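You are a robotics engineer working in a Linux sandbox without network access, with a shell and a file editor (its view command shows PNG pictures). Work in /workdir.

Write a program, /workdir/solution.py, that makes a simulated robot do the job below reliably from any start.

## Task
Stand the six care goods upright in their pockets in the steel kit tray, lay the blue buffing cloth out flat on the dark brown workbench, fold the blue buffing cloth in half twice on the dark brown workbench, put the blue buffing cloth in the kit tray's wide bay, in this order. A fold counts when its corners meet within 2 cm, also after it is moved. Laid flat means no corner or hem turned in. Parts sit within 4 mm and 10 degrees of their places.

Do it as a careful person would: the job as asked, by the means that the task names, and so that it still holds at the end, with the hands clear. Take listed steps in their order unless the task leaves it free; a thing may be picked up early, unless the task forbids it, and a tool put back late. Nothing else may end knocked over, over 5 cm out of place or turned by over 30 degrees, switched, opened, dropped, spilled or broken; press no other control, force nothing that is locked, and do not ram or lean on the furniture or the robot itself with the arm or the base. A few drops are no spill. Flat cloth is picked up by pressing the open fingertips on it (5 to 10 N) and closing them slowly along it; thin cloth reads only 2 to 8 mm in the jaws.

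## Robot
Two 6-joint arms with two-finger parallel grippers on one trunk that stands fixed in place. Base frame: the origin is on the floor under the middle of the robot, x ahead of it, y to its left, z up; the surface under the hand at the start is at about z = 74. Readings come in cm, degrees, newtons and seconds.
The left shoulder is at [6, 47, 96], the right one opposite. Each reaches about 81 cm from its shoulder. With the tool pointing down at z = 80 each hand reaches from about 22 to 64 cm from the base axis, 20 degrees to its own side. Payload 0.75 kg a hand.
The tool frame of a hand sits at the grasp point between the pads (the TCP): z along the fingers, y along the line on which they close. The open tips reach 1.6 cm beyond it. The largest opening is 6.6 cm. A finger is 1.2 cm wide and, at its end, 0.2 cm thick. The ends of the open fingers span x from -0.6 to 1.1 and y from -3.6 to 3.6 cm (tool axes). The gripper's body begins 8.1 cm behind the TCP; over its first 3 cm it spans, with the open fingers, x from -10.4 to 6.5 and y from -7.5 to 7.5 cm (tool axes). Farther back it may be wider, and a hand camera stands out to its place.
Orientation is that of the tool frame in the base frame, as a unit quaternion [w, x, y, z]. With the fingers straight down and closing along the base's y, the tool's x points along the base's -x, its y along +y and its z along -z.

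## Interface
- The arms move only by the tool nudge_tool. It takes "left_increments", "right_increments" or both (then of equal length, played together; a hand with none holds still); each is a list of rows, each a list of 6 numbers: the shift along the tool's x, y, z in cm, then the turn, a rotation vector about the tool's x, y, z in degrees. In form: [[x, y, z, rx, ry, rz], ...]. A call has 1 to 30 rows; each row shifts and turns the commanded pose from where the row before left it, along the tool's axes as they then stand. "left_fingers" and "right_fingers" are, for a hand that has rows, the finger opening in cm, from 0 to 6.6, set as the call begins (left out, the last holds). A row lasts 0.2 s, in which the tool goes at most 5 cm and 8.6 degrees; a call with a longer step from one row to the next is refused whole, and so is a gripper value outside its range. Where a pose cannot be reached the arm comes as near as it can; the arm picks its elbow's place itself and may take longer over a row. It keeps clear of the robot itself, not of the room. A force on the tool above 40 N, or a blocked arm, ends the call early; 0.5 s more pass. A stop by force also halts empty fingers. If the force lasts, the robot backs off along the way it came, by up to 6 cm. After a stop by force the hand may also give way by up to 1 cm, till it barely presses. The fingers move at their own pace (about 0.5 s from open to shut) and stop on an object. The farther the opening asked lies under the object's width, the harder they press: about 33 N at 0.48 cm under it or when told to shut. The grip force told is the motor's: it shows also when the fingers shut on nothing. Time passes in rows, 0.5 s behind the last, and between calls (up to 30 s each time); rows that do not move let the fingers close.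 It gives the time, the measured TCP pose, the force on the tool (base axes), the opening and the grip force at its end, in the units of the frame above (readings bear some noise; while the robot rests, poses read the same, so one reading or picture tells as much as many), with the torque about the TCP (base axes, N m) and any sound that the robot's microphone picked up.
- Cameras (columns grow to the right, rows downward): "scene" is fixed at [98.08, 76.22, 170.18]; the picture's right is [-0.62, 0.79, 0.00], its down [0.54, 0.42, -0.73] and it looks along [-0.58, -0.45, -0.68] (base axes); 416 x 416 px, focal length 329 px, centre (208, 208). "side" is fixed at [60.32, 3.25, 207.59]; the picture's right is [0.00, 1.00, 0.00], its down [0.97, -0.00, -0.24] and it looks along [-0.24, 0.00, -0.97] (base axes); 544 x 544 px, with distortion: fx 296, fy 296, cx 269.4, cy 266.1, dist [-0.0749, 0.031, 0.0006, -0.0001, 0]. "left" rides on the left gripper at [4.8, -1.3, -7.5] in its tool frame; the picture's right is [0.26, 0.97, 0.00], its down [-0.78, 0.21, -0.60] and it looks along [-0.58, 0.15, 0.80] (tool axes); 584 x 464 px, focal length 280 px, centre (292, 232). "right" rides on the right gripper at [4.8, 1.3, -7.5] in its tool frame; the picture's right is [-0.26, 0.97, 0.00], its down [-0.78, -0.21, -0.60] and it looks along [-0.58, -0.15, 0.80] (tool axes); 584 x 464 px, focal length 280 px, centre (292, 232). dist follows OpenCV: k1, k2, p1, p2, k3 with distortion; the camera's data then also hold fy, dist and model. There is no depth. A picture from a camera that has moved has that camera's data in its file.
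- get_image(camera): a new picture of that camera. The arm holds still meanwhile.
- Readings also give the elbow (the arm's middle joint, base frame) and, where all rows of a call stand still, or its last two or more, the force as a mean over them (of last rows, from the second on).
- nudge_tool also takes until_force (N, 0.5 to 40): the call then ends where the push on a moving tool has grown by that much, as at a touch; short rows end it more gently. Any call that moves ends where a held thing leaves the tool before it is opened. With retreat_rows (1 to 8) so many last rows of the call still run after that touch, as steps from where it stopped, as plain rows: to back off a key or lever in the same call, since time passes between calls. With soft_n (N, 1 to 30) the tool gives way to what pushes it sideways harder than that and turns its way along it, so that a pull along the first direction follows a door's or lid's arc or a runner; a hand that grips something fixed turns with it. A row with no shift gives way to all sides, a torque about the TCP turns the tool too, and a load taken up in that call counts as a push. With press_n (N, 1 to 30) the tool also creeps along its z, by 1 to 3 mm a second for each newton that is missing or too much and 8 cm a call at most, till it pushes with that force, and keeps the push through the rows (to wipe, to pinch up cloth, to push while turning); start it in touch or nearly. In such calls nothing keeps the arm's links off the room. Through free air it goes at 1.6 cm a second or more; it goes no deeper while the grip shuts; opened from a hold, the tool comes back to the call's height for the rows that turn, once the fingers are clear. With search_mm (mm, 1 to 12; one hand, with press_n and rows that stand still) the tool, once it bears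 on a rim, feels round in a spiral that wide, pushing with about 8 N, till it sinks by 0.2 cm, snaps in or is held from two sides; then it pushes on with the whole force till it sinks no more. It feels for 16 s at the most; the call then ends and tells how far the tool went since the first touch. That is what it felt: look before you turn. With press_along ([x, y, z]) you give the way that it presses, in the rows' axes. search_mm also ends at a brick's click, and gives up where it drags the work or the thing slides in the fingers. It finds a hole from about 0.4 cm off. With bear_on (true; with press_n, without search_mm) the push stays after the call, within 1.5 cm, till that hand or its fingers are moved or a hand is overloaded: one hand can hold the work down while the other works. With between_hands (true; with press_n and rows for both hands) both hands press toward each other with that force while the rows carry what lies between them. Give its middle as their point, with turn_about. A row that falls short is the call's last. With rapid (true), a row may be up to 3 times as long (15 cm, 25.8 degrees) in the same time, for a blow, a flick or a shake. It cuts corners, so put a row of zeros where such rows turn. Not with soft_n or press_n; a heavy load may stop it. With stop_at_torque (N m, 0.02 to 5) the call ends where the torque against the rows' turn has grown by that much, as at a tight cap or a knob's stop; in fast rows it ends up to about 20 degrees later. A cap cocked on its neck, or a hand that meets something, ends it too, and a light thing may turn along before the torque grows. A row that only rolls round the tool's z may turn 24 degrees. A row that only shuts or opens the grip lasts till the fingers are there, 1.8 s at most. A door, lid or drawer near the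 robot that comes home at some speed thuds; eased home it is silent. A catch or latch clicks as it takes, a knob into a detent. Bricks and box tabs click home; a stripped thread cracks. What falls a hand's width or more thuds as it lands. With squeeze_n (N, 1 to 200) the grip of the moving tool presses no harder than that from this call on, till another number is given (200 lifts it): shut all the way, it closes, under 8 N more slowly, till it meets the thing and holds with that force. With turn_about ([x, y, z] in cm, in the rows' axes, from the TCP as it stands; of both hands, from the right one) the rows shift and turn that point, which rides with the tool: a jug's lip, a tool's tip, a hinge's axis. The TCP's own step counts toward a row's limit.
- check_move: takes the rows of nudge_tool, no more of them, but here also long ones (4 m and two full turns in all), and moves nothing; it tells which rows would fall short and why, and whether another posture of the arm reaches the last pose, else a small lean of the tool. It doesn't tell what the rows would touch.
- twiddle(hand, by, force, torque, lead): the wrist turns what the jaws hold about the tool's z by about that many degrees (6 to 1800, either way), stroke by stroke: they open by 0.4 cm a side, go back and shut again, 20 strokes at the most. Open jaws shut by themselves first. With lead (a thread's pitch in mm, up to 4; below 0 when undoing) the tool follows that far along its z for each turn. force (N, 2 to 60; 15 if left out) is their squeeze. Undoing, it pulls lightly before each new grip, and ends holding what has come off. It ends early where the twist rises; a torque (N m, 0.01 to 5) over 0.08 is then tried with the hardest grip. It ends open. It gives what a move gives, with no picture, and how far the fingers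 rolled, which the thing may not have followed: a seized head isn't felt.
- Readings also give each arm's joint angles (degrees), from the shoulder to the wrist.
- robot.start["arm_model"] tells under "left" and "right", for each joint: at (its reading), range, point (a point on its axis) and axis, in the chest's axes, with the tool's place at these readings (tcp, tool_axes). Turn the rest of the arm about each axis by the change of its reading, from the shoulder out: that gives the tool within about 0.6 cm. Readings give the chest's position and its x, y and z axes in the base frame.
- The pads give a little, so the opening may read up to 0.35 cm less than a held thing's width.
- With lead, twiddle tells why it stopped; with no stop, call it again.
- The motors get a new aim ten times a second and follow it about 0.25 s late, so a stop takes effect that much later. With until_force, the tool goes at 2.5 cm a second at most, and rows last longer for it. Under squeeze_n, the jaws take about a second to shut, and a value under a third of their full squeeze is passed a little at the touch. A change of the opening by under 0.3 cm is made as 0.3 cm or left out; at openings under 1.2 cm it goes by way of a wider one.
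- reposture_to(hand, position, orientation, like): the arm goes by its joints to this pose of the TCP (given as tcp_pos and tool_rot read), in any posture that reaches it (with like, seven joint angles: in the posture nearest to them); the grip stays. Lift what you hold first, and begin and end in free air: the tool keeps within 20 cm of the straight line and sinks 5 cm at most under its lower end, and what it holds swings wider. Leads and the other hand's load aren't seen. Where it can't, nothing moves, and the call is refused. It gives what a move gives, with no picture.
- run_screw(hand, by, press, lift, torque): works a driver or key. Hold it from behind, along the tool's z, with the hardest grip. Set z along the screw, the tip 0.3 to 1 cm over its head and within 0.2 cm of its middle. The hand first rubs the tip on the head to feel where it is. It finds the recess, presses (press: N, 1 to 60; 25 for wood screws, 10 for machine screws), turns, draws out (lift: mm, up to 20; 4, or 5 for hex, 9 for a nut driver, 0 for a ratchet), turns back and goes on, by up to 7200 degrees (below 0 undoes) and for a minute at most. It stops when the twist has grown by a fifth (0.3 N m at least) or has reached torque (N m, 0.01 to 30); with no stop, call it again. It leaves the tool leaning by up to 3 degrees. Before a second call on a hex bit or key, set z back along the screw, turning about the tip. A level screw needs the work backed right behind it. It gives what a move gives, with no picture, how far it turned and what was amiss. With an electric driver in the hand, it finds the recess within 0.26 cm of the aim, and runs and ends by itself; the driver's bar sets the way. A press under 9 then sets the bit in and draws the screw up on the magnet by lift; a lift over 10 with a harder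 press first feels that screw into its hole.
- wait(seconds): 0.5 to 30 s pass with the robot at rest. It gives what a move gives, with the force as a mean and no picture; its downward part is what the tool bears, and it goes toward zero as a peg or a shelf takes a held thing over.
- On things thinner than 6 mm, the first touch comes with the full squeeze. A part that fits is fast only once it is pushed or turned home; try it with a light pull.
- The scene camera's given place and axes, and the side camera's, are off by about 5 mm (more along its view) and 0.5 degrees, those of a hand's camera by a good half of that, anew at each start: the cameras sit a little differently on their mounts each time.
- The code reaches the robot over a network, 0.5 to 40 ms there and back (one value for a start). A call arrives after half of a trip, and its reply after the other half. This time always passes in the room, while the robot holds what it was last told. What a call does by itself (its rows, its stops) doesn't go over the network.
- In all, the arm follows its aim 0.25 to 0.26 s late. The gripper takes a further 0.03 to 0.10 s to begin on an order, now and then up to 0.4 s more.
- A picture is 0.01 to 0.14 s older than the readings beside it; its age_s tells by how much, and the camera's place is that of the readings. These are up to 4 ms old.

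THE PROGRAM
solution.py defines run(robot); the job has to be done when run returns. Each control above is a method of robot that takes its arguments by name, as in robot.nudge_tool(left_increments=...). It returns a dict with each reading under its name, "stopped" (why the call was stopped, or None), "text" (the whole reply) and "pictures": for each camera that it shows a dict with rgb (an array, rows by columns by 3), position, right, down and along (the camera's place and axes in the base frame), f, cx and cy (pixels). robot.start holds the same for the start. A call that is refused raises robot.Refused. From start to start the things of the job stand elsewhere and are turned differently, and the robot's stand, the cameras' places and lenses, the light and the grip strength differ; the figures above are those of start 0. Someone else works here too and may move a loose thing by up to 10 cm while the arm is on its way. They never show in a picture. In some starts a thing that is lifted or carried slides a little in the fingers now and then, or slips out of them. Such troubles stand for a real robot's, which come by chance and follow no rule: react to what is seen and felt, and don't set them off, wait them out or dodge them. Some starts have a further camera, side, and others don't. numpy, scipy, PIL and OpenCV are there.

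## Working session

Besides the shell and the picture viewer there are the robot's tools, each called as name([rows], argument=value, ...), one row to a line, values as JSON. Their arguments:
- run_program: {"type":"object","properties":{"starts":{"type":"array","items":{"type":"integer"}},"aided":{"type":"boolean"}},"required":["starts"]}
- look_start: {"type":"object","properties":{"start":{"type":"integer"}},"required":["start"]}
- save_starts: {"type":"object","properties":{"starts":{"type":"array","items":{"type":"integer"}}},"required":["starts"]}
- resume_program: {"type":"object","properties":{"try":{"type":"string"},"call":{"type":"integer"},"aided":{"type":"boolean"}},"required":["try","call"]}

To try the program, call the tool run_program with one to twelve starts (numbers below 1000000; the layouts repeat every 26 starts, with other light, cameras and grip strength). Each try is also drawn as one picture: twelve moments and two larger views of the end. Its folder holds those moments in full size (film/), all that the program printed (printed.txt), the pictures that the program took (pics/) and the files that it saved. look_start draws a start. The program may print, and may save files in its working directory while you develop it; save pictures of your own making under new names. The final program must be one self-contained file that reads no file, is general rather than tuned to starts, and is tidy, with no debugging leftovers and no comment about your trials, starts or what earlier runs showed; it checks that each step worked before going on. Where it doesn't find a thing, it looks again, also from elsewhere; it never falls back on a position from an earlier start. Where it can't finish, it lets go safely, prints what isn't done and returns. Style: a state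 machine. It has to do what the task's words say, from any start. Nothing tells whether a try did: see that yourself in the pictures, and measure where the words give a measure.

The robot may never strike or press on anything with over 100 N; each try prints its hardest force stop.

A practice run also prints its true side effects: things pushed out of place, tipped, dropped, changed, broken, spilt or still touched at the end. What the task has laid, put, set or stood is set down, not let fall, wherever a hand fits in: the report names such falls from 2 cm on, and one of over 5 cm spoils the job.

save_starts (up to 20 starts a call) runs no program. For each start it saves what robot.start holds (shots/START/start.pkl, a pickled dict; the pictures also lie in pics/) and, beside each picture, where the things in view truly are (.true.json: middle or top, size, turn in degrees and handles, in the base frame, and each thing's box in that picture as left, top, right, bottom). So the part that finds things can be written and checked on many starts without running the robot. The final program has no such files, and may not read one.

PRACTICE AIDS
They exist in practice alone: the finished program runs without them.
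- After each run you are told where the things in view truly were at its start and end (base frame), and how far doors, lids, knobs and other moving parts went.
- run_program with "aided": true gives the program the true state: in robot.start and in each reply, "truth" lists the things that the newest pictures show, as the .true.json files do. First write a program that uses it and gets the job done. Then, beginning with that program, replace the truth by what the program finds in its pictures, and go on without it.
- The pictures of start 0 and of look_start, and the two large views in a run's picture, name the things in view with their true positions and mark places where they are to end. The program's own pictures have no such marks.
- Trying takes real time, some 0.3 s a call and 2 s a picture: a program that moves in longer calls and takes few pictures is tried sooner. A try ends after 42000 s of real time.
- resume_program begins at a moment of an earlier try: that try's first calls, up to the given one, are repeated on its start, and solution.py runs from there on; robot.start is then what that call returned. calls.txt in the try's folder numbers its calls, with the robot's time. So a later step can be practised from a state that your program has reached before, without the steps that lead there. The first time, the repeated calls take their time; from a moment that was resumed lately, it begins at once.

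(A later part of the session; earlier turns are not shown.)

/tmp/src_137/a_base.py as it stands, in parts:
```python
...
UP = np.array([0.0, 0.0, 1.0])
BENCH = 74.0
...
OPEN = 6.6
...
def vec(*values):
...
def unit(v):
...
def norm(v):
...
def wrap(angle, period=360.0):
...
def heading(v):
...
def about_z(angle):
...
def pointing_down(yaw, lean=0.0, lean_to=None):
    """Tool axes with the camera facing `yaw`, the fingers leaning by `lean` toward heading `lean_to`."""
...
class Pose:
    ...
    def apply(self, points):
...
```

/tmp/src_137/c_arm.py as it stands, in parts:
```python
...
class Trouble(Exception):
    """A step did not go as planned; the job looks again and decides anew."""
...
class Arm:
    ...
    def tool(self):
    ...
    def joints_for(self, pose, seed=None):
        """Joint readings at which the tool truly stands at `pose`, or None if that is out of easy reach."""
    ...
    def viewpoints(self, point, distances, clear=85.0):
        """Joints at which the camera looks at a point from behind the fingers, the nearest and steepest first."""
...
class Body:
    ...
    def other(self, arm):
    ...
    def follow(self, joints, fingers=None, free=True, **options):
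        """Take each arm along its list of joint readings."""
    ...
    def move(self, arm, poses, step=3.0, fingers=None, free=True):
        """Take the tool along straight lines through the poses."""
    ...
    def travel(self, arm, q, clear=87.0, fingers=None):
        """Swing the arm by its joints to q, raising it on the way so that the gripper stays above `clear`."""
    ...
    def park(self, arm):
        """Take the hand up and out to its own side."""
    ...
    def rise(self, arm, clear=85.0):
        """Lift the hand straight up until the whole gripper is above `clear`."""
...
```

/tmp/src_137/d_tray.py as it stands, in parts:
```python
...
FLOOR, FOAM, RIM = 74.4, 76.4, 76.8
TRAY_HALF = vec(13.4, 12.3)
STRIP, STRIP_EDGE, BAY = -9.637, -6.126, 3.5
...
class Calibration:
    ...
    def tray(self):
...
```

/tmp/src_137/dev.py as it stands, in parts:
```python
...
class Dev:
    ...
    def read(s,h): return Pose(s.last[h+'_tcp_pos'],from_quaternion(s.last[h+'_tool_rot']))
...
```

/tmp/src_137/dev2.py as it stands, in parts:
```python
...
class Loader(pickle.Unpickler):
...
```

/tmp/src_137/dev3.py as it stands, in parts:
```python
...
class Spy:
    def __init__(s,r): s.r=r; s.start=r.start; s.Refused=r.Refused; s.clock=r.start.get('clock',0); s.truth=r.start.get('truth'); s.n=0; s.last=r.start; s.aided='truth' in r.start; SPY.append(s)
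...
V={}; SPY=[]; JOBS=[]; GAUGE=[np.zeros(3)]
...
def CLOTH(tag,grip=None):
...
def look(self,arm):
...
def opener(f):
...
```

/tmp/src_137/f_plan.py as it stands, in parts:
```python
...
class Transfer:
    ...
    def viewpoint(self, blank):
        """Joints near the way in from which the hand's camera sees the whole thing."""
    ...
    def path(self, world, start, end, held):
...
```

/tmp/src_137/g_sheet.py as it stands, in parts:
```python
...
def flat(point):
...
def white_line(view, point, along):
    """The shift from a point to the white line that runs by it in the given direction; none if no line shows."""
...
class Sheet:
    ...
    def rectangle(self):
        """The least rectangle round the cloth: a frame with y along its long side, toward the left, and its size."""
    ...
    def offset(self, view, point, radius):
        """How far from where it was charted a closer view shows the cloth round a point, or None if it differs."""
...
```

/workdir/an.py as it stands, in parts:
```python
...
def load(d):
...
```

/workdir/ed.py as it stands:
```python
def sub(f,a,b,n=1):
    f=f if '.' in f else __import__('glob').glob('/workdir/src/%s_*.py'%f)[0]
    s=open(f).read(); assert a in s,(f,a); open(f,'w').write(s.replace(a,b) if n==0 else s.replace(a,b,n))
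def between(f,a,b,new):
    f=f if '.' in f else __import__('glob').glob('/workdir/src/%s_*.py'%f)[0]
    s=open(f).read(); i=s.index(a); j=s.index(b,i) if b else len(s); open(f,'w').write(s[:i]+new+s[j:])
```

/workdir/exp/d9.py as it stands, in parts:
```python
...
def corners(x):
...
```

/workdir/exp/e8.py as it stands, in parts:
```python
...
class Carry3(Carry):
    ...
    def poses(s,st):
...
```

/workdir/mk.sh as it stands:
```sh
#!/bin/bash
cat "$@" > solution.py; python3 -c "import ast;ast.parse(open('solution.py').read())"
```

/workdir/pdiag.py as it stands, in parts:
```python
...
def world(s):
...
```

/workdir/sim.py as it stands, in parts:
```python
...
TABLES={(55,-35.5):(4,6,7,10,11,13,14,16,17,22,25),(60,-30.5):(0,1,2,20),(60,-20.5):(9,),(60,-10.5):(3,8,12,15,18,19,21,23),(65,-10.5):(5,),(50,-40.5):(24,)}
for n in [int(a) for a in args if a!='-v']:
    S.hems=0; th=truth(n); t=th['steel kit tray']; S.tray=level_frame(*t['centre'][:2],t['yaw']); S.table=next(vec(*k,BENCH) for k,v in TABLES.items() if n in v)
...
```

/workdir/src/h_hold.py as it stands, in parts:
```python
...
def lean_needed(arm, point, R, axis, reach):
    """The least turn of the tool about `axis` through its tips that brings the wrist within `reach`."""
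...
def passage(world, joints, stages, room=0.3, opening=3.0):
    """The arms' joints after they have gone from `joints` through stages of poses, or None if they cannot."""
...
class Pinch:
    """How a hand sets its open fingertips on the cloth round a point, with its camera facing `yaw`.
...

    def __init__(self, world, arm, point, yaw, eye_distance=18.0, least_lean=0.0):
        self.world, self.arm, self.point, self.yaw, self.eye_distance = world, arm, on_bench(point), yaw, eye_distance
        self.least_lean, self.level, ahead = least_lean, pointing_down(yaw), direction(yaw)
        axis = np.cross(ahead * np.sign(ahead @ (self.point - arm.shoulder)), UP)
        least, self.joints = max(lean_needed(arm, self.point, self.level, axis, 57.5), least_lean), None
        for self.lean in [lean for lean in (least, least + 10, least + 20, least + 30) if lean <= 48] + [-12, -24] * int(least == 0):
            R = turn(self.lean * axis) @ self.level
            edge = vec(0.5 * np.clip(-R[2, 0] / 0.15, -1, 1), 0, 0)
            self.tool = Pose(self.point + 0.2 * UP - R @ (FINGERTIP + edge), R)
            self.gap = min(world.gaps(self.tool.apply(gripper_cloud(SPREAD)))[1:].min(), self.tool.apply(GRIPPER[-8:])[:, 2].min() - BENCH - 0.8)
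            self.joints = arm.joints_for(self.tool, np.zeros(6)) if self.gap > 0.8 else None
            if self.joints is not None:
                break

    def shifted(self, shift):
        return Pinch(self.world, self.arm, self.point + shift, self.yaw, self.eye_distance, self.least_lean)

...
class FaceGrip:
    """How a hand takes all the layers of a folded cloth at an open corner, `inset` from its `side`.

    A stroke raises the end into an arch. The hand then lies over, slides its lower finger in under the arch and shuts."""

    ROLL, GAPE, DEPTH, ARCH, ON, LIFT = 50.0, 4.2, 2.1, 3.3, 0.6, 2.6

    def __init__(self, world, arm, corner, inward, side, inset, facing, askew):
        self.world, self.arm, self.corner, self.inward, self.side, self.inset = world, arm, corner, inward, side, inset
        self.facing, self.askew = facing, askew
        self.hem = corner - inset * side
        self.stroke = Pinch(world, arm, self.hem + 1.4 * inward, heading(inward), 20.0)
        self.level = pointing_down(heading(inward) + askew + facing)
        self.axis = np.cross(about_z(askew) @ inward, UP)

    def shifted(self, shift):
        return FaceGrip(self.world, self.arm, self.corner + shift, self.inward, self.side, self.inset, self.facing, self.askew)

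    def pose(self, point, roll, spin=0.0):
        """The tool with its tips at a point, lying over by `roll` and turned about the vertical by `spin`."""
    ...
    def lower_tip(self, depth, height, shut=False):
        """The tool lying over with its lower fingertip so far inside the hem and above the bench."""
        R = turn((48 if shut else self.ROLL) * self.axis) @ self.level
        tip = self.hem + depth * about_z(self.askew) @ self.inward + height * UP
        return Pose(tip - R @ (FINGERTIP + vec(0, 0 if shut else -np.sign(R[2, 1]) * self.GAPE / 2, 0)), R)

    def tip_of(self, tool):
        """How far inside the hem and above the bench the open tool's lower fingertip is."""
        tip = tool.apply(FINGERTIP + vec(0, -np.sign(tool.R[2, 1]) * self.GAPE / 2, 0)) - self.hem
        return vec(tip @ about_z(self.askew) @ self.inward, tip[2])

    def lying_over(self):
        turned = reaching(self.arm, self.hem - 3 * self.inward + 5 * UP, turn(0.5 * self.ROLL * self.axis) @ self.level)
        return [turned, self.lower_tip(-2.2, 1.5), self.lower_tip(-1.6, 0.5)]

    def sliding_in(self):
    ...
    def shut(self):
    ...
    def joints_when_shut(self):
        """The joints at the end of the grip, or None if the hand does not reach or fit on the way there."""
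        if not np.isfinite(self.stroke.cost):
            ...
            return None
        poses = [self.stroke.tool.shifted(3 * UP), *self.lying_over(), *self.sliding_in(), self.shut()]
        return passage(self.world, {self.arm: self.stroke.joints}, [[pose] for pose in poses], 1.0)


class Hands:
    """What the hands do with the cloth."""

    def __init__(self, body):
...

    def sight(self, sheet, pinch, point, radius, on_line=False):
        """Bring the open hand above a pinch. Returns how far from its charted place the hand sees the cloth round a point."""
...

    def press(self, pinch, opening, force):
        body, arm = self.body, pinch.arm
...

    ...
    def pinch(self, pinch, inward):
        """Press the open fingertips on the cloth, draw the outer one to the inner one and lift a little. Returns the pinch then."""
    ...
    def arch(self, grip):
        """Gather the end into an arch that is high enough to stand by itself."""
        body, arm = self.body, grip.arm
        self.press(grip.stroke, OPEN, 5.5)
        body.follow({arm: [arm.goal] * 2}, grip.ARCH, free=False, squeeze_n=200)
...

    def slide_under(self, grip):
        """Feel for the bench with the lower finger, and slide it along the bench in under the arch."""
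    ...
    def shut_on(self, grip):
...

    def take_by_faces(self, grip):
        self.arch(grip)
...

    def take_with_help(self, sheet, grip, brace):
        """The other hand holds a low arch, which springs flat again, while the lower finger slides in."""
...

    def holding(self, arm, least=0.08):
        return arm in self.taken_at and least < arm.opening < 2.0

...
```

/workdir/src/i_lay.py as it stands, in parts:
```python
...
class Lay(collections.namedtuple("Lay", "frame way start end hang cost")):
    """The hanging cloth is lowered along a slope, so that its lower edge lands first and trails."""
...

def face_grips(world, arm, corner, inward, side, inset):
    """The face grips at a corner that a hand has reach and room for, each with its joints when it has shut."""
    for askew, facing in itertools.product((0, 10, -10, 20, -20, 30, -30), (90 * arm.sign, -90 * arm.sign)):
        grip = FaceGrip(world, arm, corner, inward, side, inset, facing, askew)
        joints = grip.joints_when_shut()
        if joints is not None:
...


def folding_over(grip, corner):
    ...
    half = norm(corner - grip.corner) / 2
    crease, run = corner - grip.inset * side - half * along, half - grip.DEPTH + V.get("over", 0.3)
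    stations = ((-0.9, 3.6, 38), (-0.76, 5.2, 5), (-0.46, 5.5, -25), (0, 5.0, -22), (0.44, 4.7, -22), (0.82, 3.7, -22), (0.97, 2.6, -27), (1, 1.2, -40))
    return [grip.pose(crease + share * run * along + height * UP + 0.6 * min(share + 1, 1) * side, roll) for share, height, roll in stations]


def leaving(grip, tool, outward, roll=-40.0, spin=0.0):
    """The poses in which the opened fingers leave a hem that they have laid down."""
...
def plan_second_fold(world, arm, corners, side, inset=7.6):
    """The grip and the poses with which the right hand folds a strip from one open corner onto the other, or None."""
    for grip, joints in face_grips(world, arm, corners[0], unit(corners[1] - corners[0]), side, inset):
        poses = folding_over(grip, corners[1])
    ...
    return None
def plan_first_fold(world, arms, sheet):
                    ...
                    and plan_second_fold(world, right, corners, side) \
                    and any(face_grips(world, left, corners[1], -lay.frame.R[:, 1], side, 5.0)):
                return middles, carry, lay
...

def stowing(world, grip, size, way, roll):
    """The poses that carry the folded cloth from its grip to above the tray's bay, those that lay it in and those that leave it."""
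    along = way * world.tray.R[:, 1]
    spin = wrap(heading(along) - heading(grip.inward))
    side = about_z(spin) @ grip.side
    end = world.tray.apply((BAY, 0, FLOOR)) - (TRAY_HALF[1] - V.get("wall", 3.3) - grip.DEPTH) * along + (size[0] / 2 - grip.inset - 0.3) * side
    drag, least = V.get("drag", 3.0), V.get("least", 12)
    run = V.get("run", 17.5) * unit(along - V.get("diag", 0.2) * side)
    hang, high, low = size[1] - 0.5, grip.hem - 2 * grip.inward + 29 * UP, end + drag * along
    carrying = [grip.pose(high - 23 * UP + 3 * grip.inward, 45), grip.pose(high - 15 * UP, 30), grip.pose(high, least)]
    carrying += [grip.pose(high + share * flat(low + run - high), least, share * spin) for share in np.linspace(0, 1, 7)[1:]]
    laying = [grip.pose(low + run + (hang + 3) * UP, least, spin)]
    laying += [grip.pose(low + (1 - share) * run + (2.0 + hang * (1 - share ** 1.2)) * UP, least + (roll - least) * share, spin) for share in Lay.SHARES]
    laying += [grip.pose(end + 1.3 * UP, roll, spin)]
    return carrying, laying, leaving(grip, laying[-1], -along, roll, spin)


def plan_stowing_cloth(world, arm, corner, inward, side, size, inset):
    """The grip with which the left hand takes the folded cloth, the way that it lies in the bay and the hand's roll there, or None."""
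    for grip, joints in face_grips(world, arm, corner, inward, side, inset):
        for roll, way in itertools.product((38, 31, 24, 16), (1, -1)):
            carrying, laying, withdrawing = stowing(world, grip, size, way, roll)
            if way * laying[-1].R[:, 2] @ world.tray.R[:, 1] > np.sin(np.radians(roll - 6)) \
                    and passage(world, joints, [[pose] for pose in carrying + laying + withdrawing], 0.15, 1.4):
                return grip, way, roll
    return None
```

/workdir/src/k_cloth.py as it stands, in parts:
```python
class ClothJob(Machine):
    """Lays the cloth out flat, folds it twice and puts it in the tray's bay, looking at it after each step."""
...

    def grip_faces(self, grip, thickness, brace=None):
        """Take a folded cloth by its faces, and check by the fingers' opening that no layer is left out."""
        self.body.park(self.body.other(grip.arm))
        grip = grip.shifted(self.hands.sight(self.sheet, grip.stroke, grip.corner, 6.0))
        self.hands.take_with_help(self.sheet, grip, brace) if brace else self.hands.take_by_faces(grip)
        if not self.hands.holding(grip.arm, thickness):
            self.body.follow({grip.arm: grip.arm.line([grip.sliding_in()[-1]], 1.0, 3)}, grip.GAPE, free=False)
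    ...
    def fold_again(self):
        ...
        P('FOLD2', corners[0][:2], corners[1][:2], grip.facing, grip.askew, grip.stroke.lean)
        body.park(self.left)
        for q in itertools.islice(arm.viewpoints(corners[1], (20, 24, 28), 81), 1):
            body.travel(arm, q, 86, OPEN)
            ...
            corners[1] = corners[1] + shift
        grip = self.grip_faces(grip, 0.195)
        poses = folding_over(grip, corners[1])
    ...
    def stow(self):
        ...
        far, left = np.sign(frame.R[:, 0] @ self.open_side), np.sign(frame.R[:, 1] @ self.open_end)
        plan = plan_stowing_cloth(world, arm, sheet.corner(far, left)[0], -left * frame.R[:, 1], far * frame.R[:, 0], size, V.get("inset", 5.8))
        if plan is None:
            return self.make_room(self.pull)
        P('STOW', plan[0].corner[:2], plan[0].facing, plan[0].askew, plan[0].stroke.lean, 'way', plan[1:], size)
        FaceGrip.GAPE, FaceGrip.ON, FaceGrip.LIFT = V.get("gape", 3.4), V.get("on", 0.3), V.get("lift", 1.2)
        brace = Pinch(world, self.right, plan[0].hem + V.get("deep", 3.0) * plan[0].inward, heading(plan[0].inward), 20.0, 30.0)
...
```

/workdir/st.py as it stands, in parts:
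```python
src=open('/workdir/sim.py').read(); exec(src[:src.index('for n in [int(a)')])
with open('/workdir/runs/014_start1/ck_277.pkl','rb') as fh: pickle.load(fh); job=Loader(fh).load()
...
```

```bash
cd /workdir
cat > /tmp/e.py <<'EOF'
from ed import *
between('h',"    def take_with_help(","    def holding(","")
sub('k',"def grip_faces(self, grip, thickness, brace=None):","def grip_faces(self, grip, thickness):")
sub('k',"        self.hands.take_with_help(self.sheet, grip, brace) if brace else self.hands.take_by_faces(grip)\n","        self.hands.take_by_faces(grip)\n")
between('k',"        FaceGrip.GAPE, FaceGrip.ON","        carrying, laying",'''        FaceGrip.ON, FaceGrip.LIFT, FaceGrip.DEPTH = V.get("on", 0.3), V.get("lift", 1.2), V.get("depth", 2.4)
        grip = self.grip_faces(plan[0], 0.335)
''')
sub('h',", least_lean=0.0):","):"); sub('h',"self.least_lean, self.level, ahead = least_lean, pointing","self.level, ahead = pointing")
sub('h',"max(lean_needed(arm, self.point, self.level, axis, 57.5), least_lean), None","lean_needed(arm, self.point, self.level, axis, 57.5), None"); sub('h',", self.least_lean)",")")
between('h',"        self.hem = corner - inset * side","    def shifted(self, shift):\n        return FaceGrip",'''        self.hem, self.way = corner - inset * side, about_z(askew) @ inward
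        deep = (1.4 + OPEN / 2 * abs(self.way @ side)) / (self.way @ inward)
        self.stroke = Pinch(world, arm, self.hem + deep * self.way, heading(self.way), 20.0)
        self.level = pointing_down(heading(self.way) + facing)
        self.axis = np.cross(self.way, UP)

''')
sub('h',"depth * about_z(self.askew) @ self.inward","depth * self.way"); sub('h',"tip @ about_z(self.askew) @ self.inward","tip @ self.way"); sub('h',"self.hem - 3 * self.inward + 5 * UP","self.hem - 3 * self.way + 5 * UP")
between('i',"def face_grips(","        grip = FaceGrip(",'''def face_grips(world, arm, corner, inward, side, inset, askews=(0, 10, -10)):
    """The face grips at a corner that a hand has reach and room for, each with its joints when it has shut."""
    for askew, facing in itertools.product(np.sign(np.cross(side, inward)[2]) * np.array(askews), (90 * arm.sign, -90 * arm.sign)):
''')
sub('i',"0.6 * min(share + 1, 1) * side","V.get(\"across\", 0.2) * min(share + 1, 1) * side"); sub('i','V.get("over", 0.3)','V.get("over", 0.7)')
between('i',"def stowing(",None,'''def stowing(world, grip, size, way, roll):
    """The poses that carry the folded cloth from its grip to above the tray's bay, those that lay it in and those that leave it."""
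    along = way * world.tray.R[:, 1]
    spin = wrap(heading(along) - heading(grip.inward))
    side, back = about_z(spin) @ grip.side, about_z(spin) @ grip.way
    end = world.tray.apply((BAY, 0, FLOOR)) - (TRAY_HALF[1] - V.get("wall", 3.3)) * along + (size[0] / 2 - grip.inset - 0.8) * side + grip.DEPTH * back
    drag, least = V.get("drag", 2.5), V.get("least", 12)
    run = V.get("run", 19) * unit(along - V.get("diag", 0.5) * side)
    hang, high, low = norm(size) - 3.5, grip.hem + 29 * UP, end + drag * unit(run)
    carrying = [grip.pose(high - 23 * UP + 2 * grip.way, 45), grip.pose(high - 15 * UP, 30), grip.pose(high, least)]
    carrying += [grip.pose(high + share * flat(low + run - high), least, share * spin) for share in np.linspace(0, 1, 7)[1:]]
    laying = [grip.pose(low + run + (hang + 3) * UP, least, spin)]
    laying += [grip.pose(low + (1 - share) * run + (2.0 + hang * (1 - share ** 1.2)) * UP, least + (roll - least) * share, spin) for share in Lay.SHARES]
    laying += [grip.pose(end + 1.3 * UP, roll, spin)]
    return carrying, laying, leaving(grip, laying[-1], -back, roll, spin)


def plan_stowing_cloth(world, arm, corner, inward, side, size, inset):
    """The grip with which the left hand takes the folded cloth, the way that it lies in the bay and the hand's roll there, or None."""
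    for grip, joints in face_grips(world, arm, corner, inward, side, inset, (V.get("askew", 30),)):
        for roll, way in itertools.product((38, 31, 24, 16), (1, -1)):
            carrying, laying, withdrawing = stowing(world, grip, size, way, roll)
            if -laying[-1].R[2, 2] < np.cos(np.radians(roll - 6)) and way * laying[-1].R[:, 2] @ world.tray.R[:, 1] > 0 \\
                    and passage(world, joints, [[pose] for pose in carrying + laying + withdrawing], 0.15, 1.4):
                return grip, way, roll
    return None
''')
sub('k','V.get("inset", 5.8)','V.get("inset", 3.0)')
EOF
python3 /tmp/e.py && ./mk.sh src/[a-k]_*.py src/dev3.py; timeout 550 python3 -u sim.py 9 | tail -4 | cut -c1-130;  printf "x=0" > variants.txt
```

```text
  why {'stroke left': 2}
PULL [array([42.75, -4.2 , 74.  ])] right [ 40.  -20.5] 90 1 spin 46 cost 0.6
  why {'joints right': 8}
END [] {'spread': 4, 'pull': 2, 'first fold': 1, 'second fold': 1, 'stow': 1} calls 195 sim 383 cpu 11
```

```bash
cd /workdir && cat > /tmp/e.py <<'EOF'
from ed import *
sub('h',"def __init__(self, world, arm, corner, inward, side, inset, facing, askew):","def __init__(self, world, arm, stroker, corner, inward, side, inset, facing, askew):")
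sub('h',"Pinch(world, arm, self.hem + deep","Pinch(world, stroker, self.hem + deep")
sub('h',"FaceGrip(self.world, self.arm, self.corner","FaceGrip(self.world, self.arm, self.stroke.arm, self.corner")
between('h',"        poses = [self.stroke.tool.shifted(3 * UP), *self.lying_over()","\n\nclass Hands",'''        poses = [*self.lying_over(), *self.sliding_in(), self.shut()]
        joints = self.arm.joints_for(poses[0], np.zeros(6))
        return None if joints is None else passage(self.world, {self.arm: joints}, [[pose] for pose in poses], 1.0)
''')
sub('h',"        body, arm = self.body, grip.arm\n        self.press(grip.stroke","        body, arm = self.body, grip.stroke.arm\n        self.press(grip.stroke")
between('h',"    def take_by_faces(self, grip):","    def holding(",'''    def take_by_faces(self, sheet, grip):
        """Take a folded cloth's end by its faces, each hand after a look of its own. Returns the grip as it was made."""
        body, arm, stroker = self.body, grip.arm, grip.stroke.arm
        own = None if stroker is arm else self.glance(sheet, arm, grip.corner)
        body.park(body.other(stroker))
        stroked = grip.shifted(self.sight(sheet, grip.stroke, grip.corner, 6.0))
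        self.arch(stroked)
        grip = stroked if own is None else grip.shifted(own)
        if own is not None:
            body.park(stroker)
            body.travel(arm, arm.joints_for(grip.lying_over()[0].shifted(5 * UP), np.zeros(6)), 86)
        body.move(arm, grip.lying_over(), 2.5, grip.GAPE)
        self.slide_under(grip)
        self.shut_on(grip)
        return grip

''')
between('h',"    def sight(self","    def press(",'''    def look_for(self, sheet, arm, joints, point, radius):
        """Look from these joints. Returns the view and how far from its charted place it shows the cloth round a point."""
        self.body.rise(arm, 82)
        self.body.travel(arm, joints, 86, OPEN)
        view = self.body.look(arm)
        shift = sheet.offset(view, point, radius)
        if shift is None:
            raise Trouble("the cloth does not lie as it was seen")
        return view, shift

    def glance(self, sheet, arm, point):
        """How far from its charted place a hand sees the cloth round a point, from the nearest viewpoint."""
        joints = next(arm.viewpoints(point, (20, 24, 28, 33), 81), None)
        if joints is None:
            raise Trouble("the %s hand cannot see the cloth" % arm.side)
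        self.body.park(self.body.other(arm))
        return self.look_for(sheet, arm, joints, point, 6.0)[1]

    def sight(self, sheet, pinch, point, radius, on_line=False):
        """The same from above a pinch, across it by the white line there if the pinch is to be on one."""
        view, shift = self.look_for(sheet, pinch.arm, pinch.lookout_joints, point, radius)
        return shift + white_line(view, pinch.point + shift, unit(pinch.point - point)) if on_line else shift

''')
between('k',"        self.body.park(self.body.other(grip.arm))\n        grip = grip.shifted","        if not self.hands.holding(grip.arm, thickness)","        grip = self.hands.take_by_faces(self.sheet, grip)\n")
between('k',"        body.park(self.left)\n        for q in itertools.islice(arm.viewpoints(corners[1]","        grip = self.grip_faces(grip, 0.195)","        corners[1] = corners[1] + self.hands.glance(sheet, arm, corners[1])\n")
between('i',"def face_grips(","        joints = grip.joints_when_shut()",'''def face_grips(world, arms, corner, inward, side, inset, askews=(0, 10, -10)):
    """The face grips at a corner that the first of the arms has reach and room for, each with its joints when it has shut."""
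    arm, toward_middle = arms[0], np.sign(np.cross(side, inward)[2])
    for askew, stroker, facing in itertools.product(askews, arms, (90 * arm.sign, -90 * arm.sign)):
        grip = FaceGrip(world, arm, stroker, corner, inward, side, inset, facing, askew * toward_middle)
''')
sub('i',"face_grips(world, arm, corners[0]","face_grips(world, [arm], corners[0]")
sub('i',"any(face_grips(world, left, corners[1], -lay.frame.R[:, 1], side, 5.0))","any(face_grips(world, arms, corners[1], -lay.frame.R[:, 1], side, 3.0, (30,)))")
sub('i',"def plan_stowing_cloth(world, arm,","def plan_stowing_cloth(world, arms,"); sub('i',"face_grips(world, arm, corner, inward, side, inset, (V","face_grips(world, arms, corner, inward, side, inset, (V")
sub('k',"plan_stowing_cloth(world, arm,","plan_stowing_cloth(world, self.arms,")
sub('k',"plan[0].stroke.lean,","plan[0].stroke.arm.side, plan[0].stroke.lean,")
EOF
python3 /tmp/e.py && ./mk.sh src/[a-k]_*.py src/dev3.py; timeout 550 python3 -u sim.py 9 | tail -4 | cut -c1-130;  printf "x=0" > variants.txt
```

```text
  why {'stroke left': 4}
PULL [array([40.74, -5.2 , 74.  ])] right [ 41.5 -20.5] 96 1 spin 46 cost 0.6
  why {'joints right': 8}
END [] {'spread': 4, 'pull': 2, 'first fold': 1, 'second fold': 1, 'stow': 1} calls 195 sim 381 cpu 12
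```

```bash
cd /workdir && grep -n "stroke " src/h_hold.py; timeout 550 python3 -u sim.py 9 | tail -9 | cut -c1-200; cat > t1.py <<'EOF'
src=open('/workdir/sim.py').read(); exec(src[:src.index('for n in [int(a)')])
with opener('/workdir/runs/138_start9/ck_320.pkz' if os.path.exists('/workdir/runs/138_start9/ck_320.pkz') else sorted(glob.glob('/workdir/runs/138_start9/ck_3*.pkz'))[-1]) as fh: pickle.load(fh); job=Loader(fh).load()
w=job.world
for c,s in (((42.3,-4.3),1),((28,-4.3),-1),((32,-2),-1)):
  for ask in (20,30,40):
    WHY.clear(); r=[(g.stroke.arm.side,g.stroke.lean,g.facing,j[job.left].round().tolist()) for g,j in face_grips(w,job.arms,vec(*c,BENCH),vec(0,-1,0),vec(s,0,0),3.0,(ask,))]
    print(c,ask,r,dict(WHY))
EOF
python3 t1.py
```

```text
149:    A stroke raises the end into an arch. The hand then lies over, slides its lower finger in under the arch and shuts."""
158:        self.stroke = Pinch(world, stroker, self.hem + deep * self.way, heading(self.way), 20.0)
193:            WHY['stroke ' + self.arm.side] += 1
327:        fitting = [all(pinch.joints is not None for pinch in stroke) for stroke in strokes]
FOLD1 [(array([41.5, 12. ]), -90, 0.0), (array([ 41.5, -22.8]), 90, 0.0)] lay [ 35.5 -25. ] 6 -1 cost 7.6
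  why {'stroke left': 4, 'room right rags': 8, 'joints right': 2}
FOLD2 [ 44.85 -43.6 ] [40.83 -4.92] -90 -10.0 0.0
  why {'room right rags': 2, 'joints right': 2}
TROUBLE cramped [ 34.51 -15.35  74.  ]
  why {'stroke left': 4}
PULL [array([40.74, -5.2 , 74.  ])] right [ 41.5 -20.5] 96 1 spin 46 cost 0.6
  why {'joints right': 8}
END [] {'spread': 4, 'pull': 2, 'first fold': 1, 'second fold': 1, 'stow': 1} calls 195 sim 381 cpu 12
(42.3, -4.3) 20 [('left', 27.0, 90, [45.0, 59.0, 62.0, 58.0, 52.0, -10.0]), ('right', 0.0, 90, [45.0, 59.0, 62.0, 58.0, 52.0, -10.0])] {'joints left': 2}
(42.3, -4.3) 30 [] {'stroke left': 4}
(42.3, -4.3) 40 [] {'stroke left': 4}
(28, -4.3) 20 [] {'joints left': 2, 'room left plate': 2}
(28, -4.3) 30 [] {'room left plate': 4}
(28, -4.3) 40 [] {'room left plate': 4}
(32, -2) 20 [] {'joints left': 4}
(32, -2) 30 [] {'joints left': 2, 'room left plate': 2}
(32, -2) 40 [] {'joints left': 2, 'room left plate': 2}
```

```bash
cd /workdir && cat > /tmp/e.py <<'EOF'
from ed import *
sub('h',"heading(self.way), 20.0)","heading(self.way) + 180 * (stroker is not arm), 20.0)")
EOF
python3 /tmp/e.py && ./mk.sh src/[a-k]_*.py src/dev3.py; python3 t1.py | head -3 | cut -c1-200; timeout 550 python3 -u sim.py 9 | tail -3 | cut -c1-200
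```

```text
(42.3, -4.3) 20 [('left', 27.0, 90, [45.0, 59.0, 62.0, 58.0, 52.0, -10.0]), ('right', 0.0, 90, [45.0, 59.0, 62.0, 58.0, 52.0, -10.0])] {'joints left': 2}
(42.3, -4.3) 30 [('right', 0.0, 90, [45.0, 64.0, 51.0, 54.0, 63.0, -11.0])] {'stroke left': 2}
(42.3, -4.3) 40 [] {'stroke left': 2, 'joints left': 1}
STOW [42.8 -4. ] 90 -30.0 right 0.0 way (-1, 38) [14.6 19.4]
  why {'stroke left': 2, 'joints left': 1}
END ['flat', 'first fold', 'second fold', 'bay'] {'spread': 4, 'pull': 1, 'first fold': 1, 'second fold': 1, 'stow': 1} calls 200 sim 402 cpu 11
```

resume_program(try="125_start9", call=290, aided=true)

```text
start 9: the program ran to its end; ended at 714 s after 116 calls; force stops 0; side effects: none; picture: runs/139_start9/film.png
truly, at the start (base frame, cm): steel kit tray middle [37.7, 30.6, 75.4], turned -90.0 degrees; polish bottle middle [58.1, 51.8, 78.4], turned -51.0 degrees; wax jar middle [66.2, 19.2, 76.0], turned 170.0 degrees; buffing bar middle [59.6, 37.8, 77.1], turned -96.0 degrees; buffing bar middle [75.8, 47.4, 77.1], turned 123.0 degrees; scouring block middle [58.9, 43.6, 76.3], turned 135.0 degrees; hand brush middle [54.4, 17.9, 76.5], turned -58.0 degrees; blue buffing cloth middle [44.3, -0.5, 76.3], its own corners [[46.8, -5.8, 74.1], [55.5, -4.8, 74.1], [48.4, -5.9, 78.7], [31.8, 4.2, 74.1]], 21% lying open; dark brown workbench top [60.0, -20.5, 74.0], turned -90.0 degrees; kit tray's wide bay top [37.7, 27.1, 74.4], turned -90.0 degrees; sleeve nut middle [88.9, 34.0, 93.5], turned -90.0 degrees; washer middle [89.9, 34.0, 93.0], turned -90.0 degrees
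truly, at the end (base frame, cm): steel kit tray middle [37.7, 30.6, 75.4], turned -90.0 degrees; polish bottle middle [58.1, 51.8, 78.4], turned -51.0 degrees; wax jar middle [66.2, 19.2, 76.0], turned 170.0 degrees; buffing bar middle [59.6, 37.8, 77.1], turned -96.0 degrees; buffing bar middle [75.8, 47.4, 77.1], turned 123.0 degrees; scouring block middle [58.9, 43.6, 76.3], turned 135.0 degrees; hand brush middle [54.4, 17.9, 76.5], turned -58.0 degrees; blue buffing cloth middle [35.7, -15.8, 74.5], its own corners [[41.0, -4.3, 74.1], [41.3, -5.0, 74.3], [40.7, -4.1, 74.5], [45.1, -21.0, 74.1]], 28% lying open; dark brown workbench top [60.0, -20.5, 74.0], turned -90.0 degrees; kit tray's wide bay top [37.7, 27.1, 74.4], turned -90.0 degrees
```

```bash
cd /workdir; python3 wv.py 139; grep -E "STOW" runs/139_start9/out.txt | cut -c1-200
```

```text
139 VARIANT x=0
 shut 0.18 in [39.4 38.5 -0.5 0.2] side [7.2 7.2 5.9 5.4] z [0.1 0.3 0.6 0.7] top 78.2 max 39.9
 TROUBLE fold_again the fingers do not hold all the layers
  shape [14.95 40.33] [8.01 0.58]
  shape [14.95 40.33] [0.75 0.58]
 shut 0.18 in [39.3 38.4 -0.7 -0. ] side [7.3 7.3 5.9 5. ] z [0.1 0.3 0.3 0.7] top 78.2 max 40.1
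 TROUBLE fold_again the fingers do not hold all the layers
  shape [15.12 40.84] [8.14 0.66]
  shape [15.12 40.84] [0.9 0.66]
 shut 0.18 in [39.2 38.3 -0.9 -0.1] side [7.8 7.7 5.7 4.9] z [0.1 0.3 0.4 0.3] top 77.9 max 40.1
 TROUBLE fold_again the fingers do not hold all the layers
  shape [14.87 40.34] [8.29 0.98]
  shape [14.87 40.34] [0.99 0.98]
 shut 0.22 in [39.1 38.2 -0.7 -0.2] side [7.8 7.8 6.4 5.2] z [0.1 0.3 2.2 0.7] top 78.1 max 39.9
 free in [39.7 39. 39.9 22.7] side [ 7.9 8.2 7.6 10.6] z [0.1 0.3 0.5 0.1] top 77.0 max 17.5
  shape [17.11 23.64] [11.87 1.81]
  shape [17.11 23.64] [2.4 1.81]
```

View /workdir/v/a.jpg

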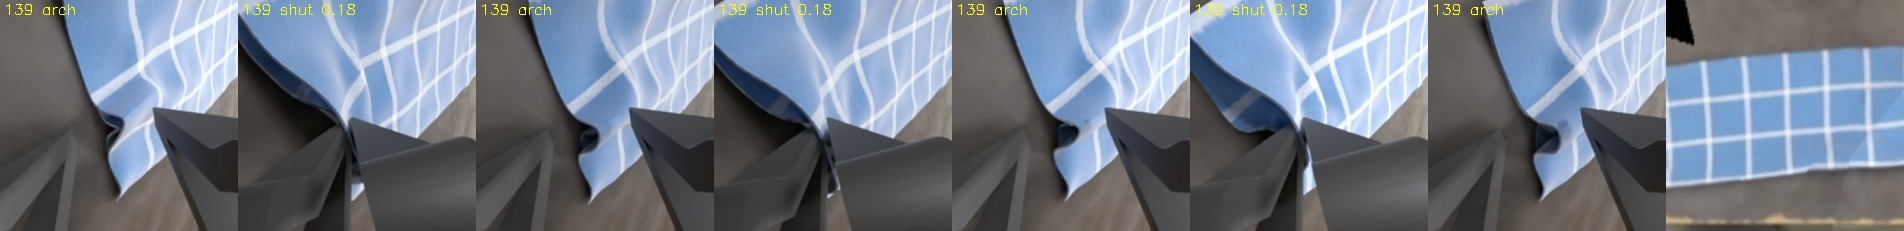

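```bash
cd /workdir && cat > /tmp/e.py <<'EOF'
from ed import *
sub('h',"50.0, 4.2, 2.1, 3.3, 0.6, 2.6","50.0, 4.2, 2.4, 3.3, 1.0, 2.4")
sub('i','V.get("over", 0.7)','V.get("over", 0.4)')
sub('k','V.get("depth", 2.4)','V.get("depth", 2.7)')
EOF
python3 /tmp/e.py && ./mk.sh src/[a-k]_*.py src/dev3.py
```

```text
(no output)
```

resume_program(try="125_start9", call=290, aided=true)

```text
start 9: the program ran to its end; ended at 714 s after 102 calls; force stops 0; side effects: none; picture: runs/140_start9/film.png
truly, at the start (base frame, cm): steel kit tray middle [37.7, 30.6, 75.4], turned -90.0 degrees; polish bottle middle [58.1, 51.8, 78.4], turned -51.0 degrees; wax jar middle [66.2, 19.2, 76.0], turned 170.0 degrees; buffing bar middle [59.6, 37.8, 77.1], turned -96.0 degrees; buffing bar middle [75.8, 47.4, 77.1], turned 123.0 degrees; scouring block middle [58.9, 43.6, 76.3], turned 135.0 degrees; hand brush middle [54.4, 17.9, 76.5], turned -58.0 degrees; blue buffing cloth middle [44.3, -0.5, 76.3], its own corners [[46.8, -5.8, 74.1], [55.5, -4.8, 74.1], [48.4, -5.9, 78.7], [31.8, 4.2, 74.1]], 21% lying open; dark brown workbench top [60.0, -20.5, 74.0], turned -90.0 degrees; kit tray's wide bay top [37.7, 27.1, 74.4], turned -90.0 degrees; sleeve nut middle [88.9, 34.0, 93.5], turned -90.0 degrees; washer middle [89.9, 34.0, 93.0], turned -90.0 degrees
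truly, at the end (base frame, cm): steel kit tray middle [37.7, 30.6, 75.4], turned -90.0 degrees; polish bottle middle [58.1, 51.8, 78.4], turned -51.0 degrees; wax jar middle [66.2, 19.2, 76.0], turned 170.0 degrees; buffing bar middle [59.6, 37.8, 77.1], turned -96.0 degrees; buffing bar middle [75.8, 47.4, 77.1], turned 123.0 degrees; scouring block middle [58.9, 43.6, 76.3], turned 135.0 degrees; hand brush middle [55.3, 17.4, 76.5], turned -58.0 degrees; blue buffing cloth middle [41.5, 25.0, 75.4], its own corners [[49.5, 19.7, 76.4], [50.0, 19.5, 77.0], [49.3, 18.1, 76.6], [47.5, 17.2, 77.9]], 25% lying open; dark brown workbench top [60.0, -20.5, 74.0], turned -90.0 degrees; kit tray's wide bay top [37.7, 27.1, 74.4], turned -90.0 degrees
```

```bash
cd /workdir && python3 wv.py 140; grep -E "STOW" runs/140_start9/out.txt | cut -c1-200
```

```text
140 VARIANT x=0
 shut 0.18 in [39.4 38.4 -0.4 0. ] side [7.1 7.1 6.3 5.8] z [0.1 0.3 1.2 0.4] top 77.9 max 39.8
 TROUBLE fold_again the fingers do not hold all the layers
  shape [15. 40.19] [7.96 0.55]
  shape [15. 40.19] [0.67 0.55]
 shut 0.20 in [39.3 38.4 -0.6 0.4] side [7.4 7.3 5.7 4.9] z [0.1 0.3 0.3 0.3] top 77.7 max 39.9
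 free in [39.5 39. 39.8 36.7] side [7.5 7.7 8.8 8.4] z [0.1 0.1 0.3 0.6] top 77.2 max 3.1
  shape [15.83 20.69] [12.4 0.74]
  shape [15.83 20.69] [0.29 0.74]
 shut 0.44 in [2.5 3.1 3.5 2.4] side [-1.5 -0.9 -0.1 2.7] z [1.6 1.4 1.3 3.3] top 77.7 max 4.6
 hang x [-6.8 -6. -5.3 -3.3] y [-12. -12.4 -12.8 -12.5] z [28.9 28.7 28.7 31.2] top 105.7 max 4.2
 down x [3.3 3.9 4.7 7.1] y [7.3 6.9 6.6 7.6] z [1.8 1.6 1.5 3.4] top 78.2 max 4.1
 FINAL x [7.3 7.5 8.9 9.8] y [11.9 12.4 11.7 9.9] z [2. 2.6 2.2 3.5] top 78.4 max 3.5
[350 634s] STOW [42.36 -4.13] 90 -30.0 right 0.0 way (-1, 38) [15.83 20.69]
```

View /workdir/v/a.jpg

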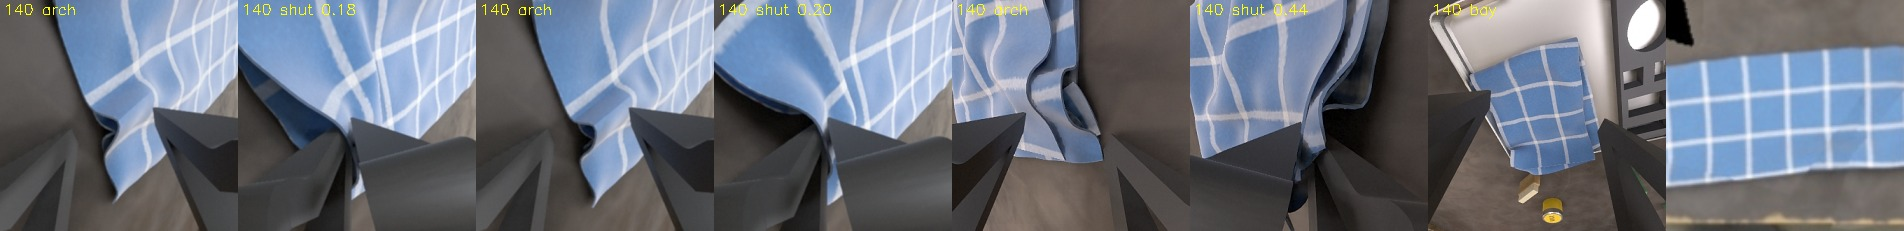

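```bash
cd /workdir
ls runs/138_start9 | head -20; grep KEPT runs/138_start9/out.txt; sed -n '318,325p' runs/138_start9/calls.txt | cut -c1-100; wc -l runs/138_start9/calls.txt
cat > exp/q1.py <<'EOF'
def lab(self):
    body,sheet,world,hands=self.body,self.sheet,self.world,self.hands
    frame,size=sheet.rectangle()
    far,left=np.sign(frame.R[:,0]@self.open_side),np.sign(frame.R[:,1]@self.open_end)
    corner,inward,side=sheet.corner(far,left)[0],-left*frame.R[:,1],far*frame.R[:,0]
    way=unit(inward-side); g=types.SimpleNamespace(hem=corner,inward=way,side=np.cross(UP,way),arm=self.left)
    arm=self.right; body.park(self.left)
    shift=hands.sight(sheet,Pinch(world,arm,corner+4.6*way,heading(way)+180,20.0),corner,6.0)
    grip=FaceGrip(world,self.left,arm,corner,inward,side,0.0,90,-25*far)
    body.travel(self.left,self.left.joints_for(grip.lower_tip(-9,8),np.zeros(6)),86); body.move(self.left,[grip.lower_tip(-6,2.5)],2.5)
    CLOTH('in start',g)
    for deep,wide,narrow in V['list']:
        p=Pinch(world,arm,corner+shift+deep*way,heading(way)+180,20.0)
        body.move(self.left,[grip.lower_tip(-9.5,4)],2.5)
        hands.press(p,wide,5.5); body.follow({arm:[arm.goal]*2},narrow,free=False,squeeze_n=200); CLOTH('in held %s'%((deep,wide,narrow),),g)
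        body.move(arm,[p.tool.shifted(1.3*UP)],1.0,narrow+0.5,free=False); body.move(arm,[p.tool.shifted(4*UP),p.tool.shifted(12*UP+8*way)],1.5,OPEN,free=False)
        body.move(self.left,[grip.lower_tip(-4,1.5)],2.5); CLOTH('in free',g); body.move(self.left,[grip.lower_tip(-9.5,4)],2.5)
        hands.press(p,narrow+0.3,4.5); body.follow({arm:[arm.goal]*2},OPEN,free=False); body.move(arm,[p.tool.shifted(5*UP)],1.5,free=False)
    CLOTH('in undone',g)
import types
lab.__name__='stow'; ClothJob.stow=lab
EOF
./mk.sh src/[a-k]_*.py src/dev3.py exp/q1.py; echo "list=[(4.6,6.6,3.3),(3.6,5.0,2.4),(5.6,6.6,2.8),(2.6,6.6,2.2)]" > variants.txt
```

```text
calls.txt
ck_290.pkz
ck_320.pkz
film
film.png
log.pkl
out.txt
pics
printed.txt
sheet_0320.jpg
solution.py
[290 546s] KEPT fold_again
[320 589s] KEPT stow
318 585.4 s get_image
319 588.9 s nudge_tool
320 588.9 s get_image
321 594.5 s nudge_tool
322 597.1 s nudge_tool
323 597.2 s get_image
324 600.5 s nudge_tool
325 600.5 s get_image
362 runs/138_start9/calls.txt
```

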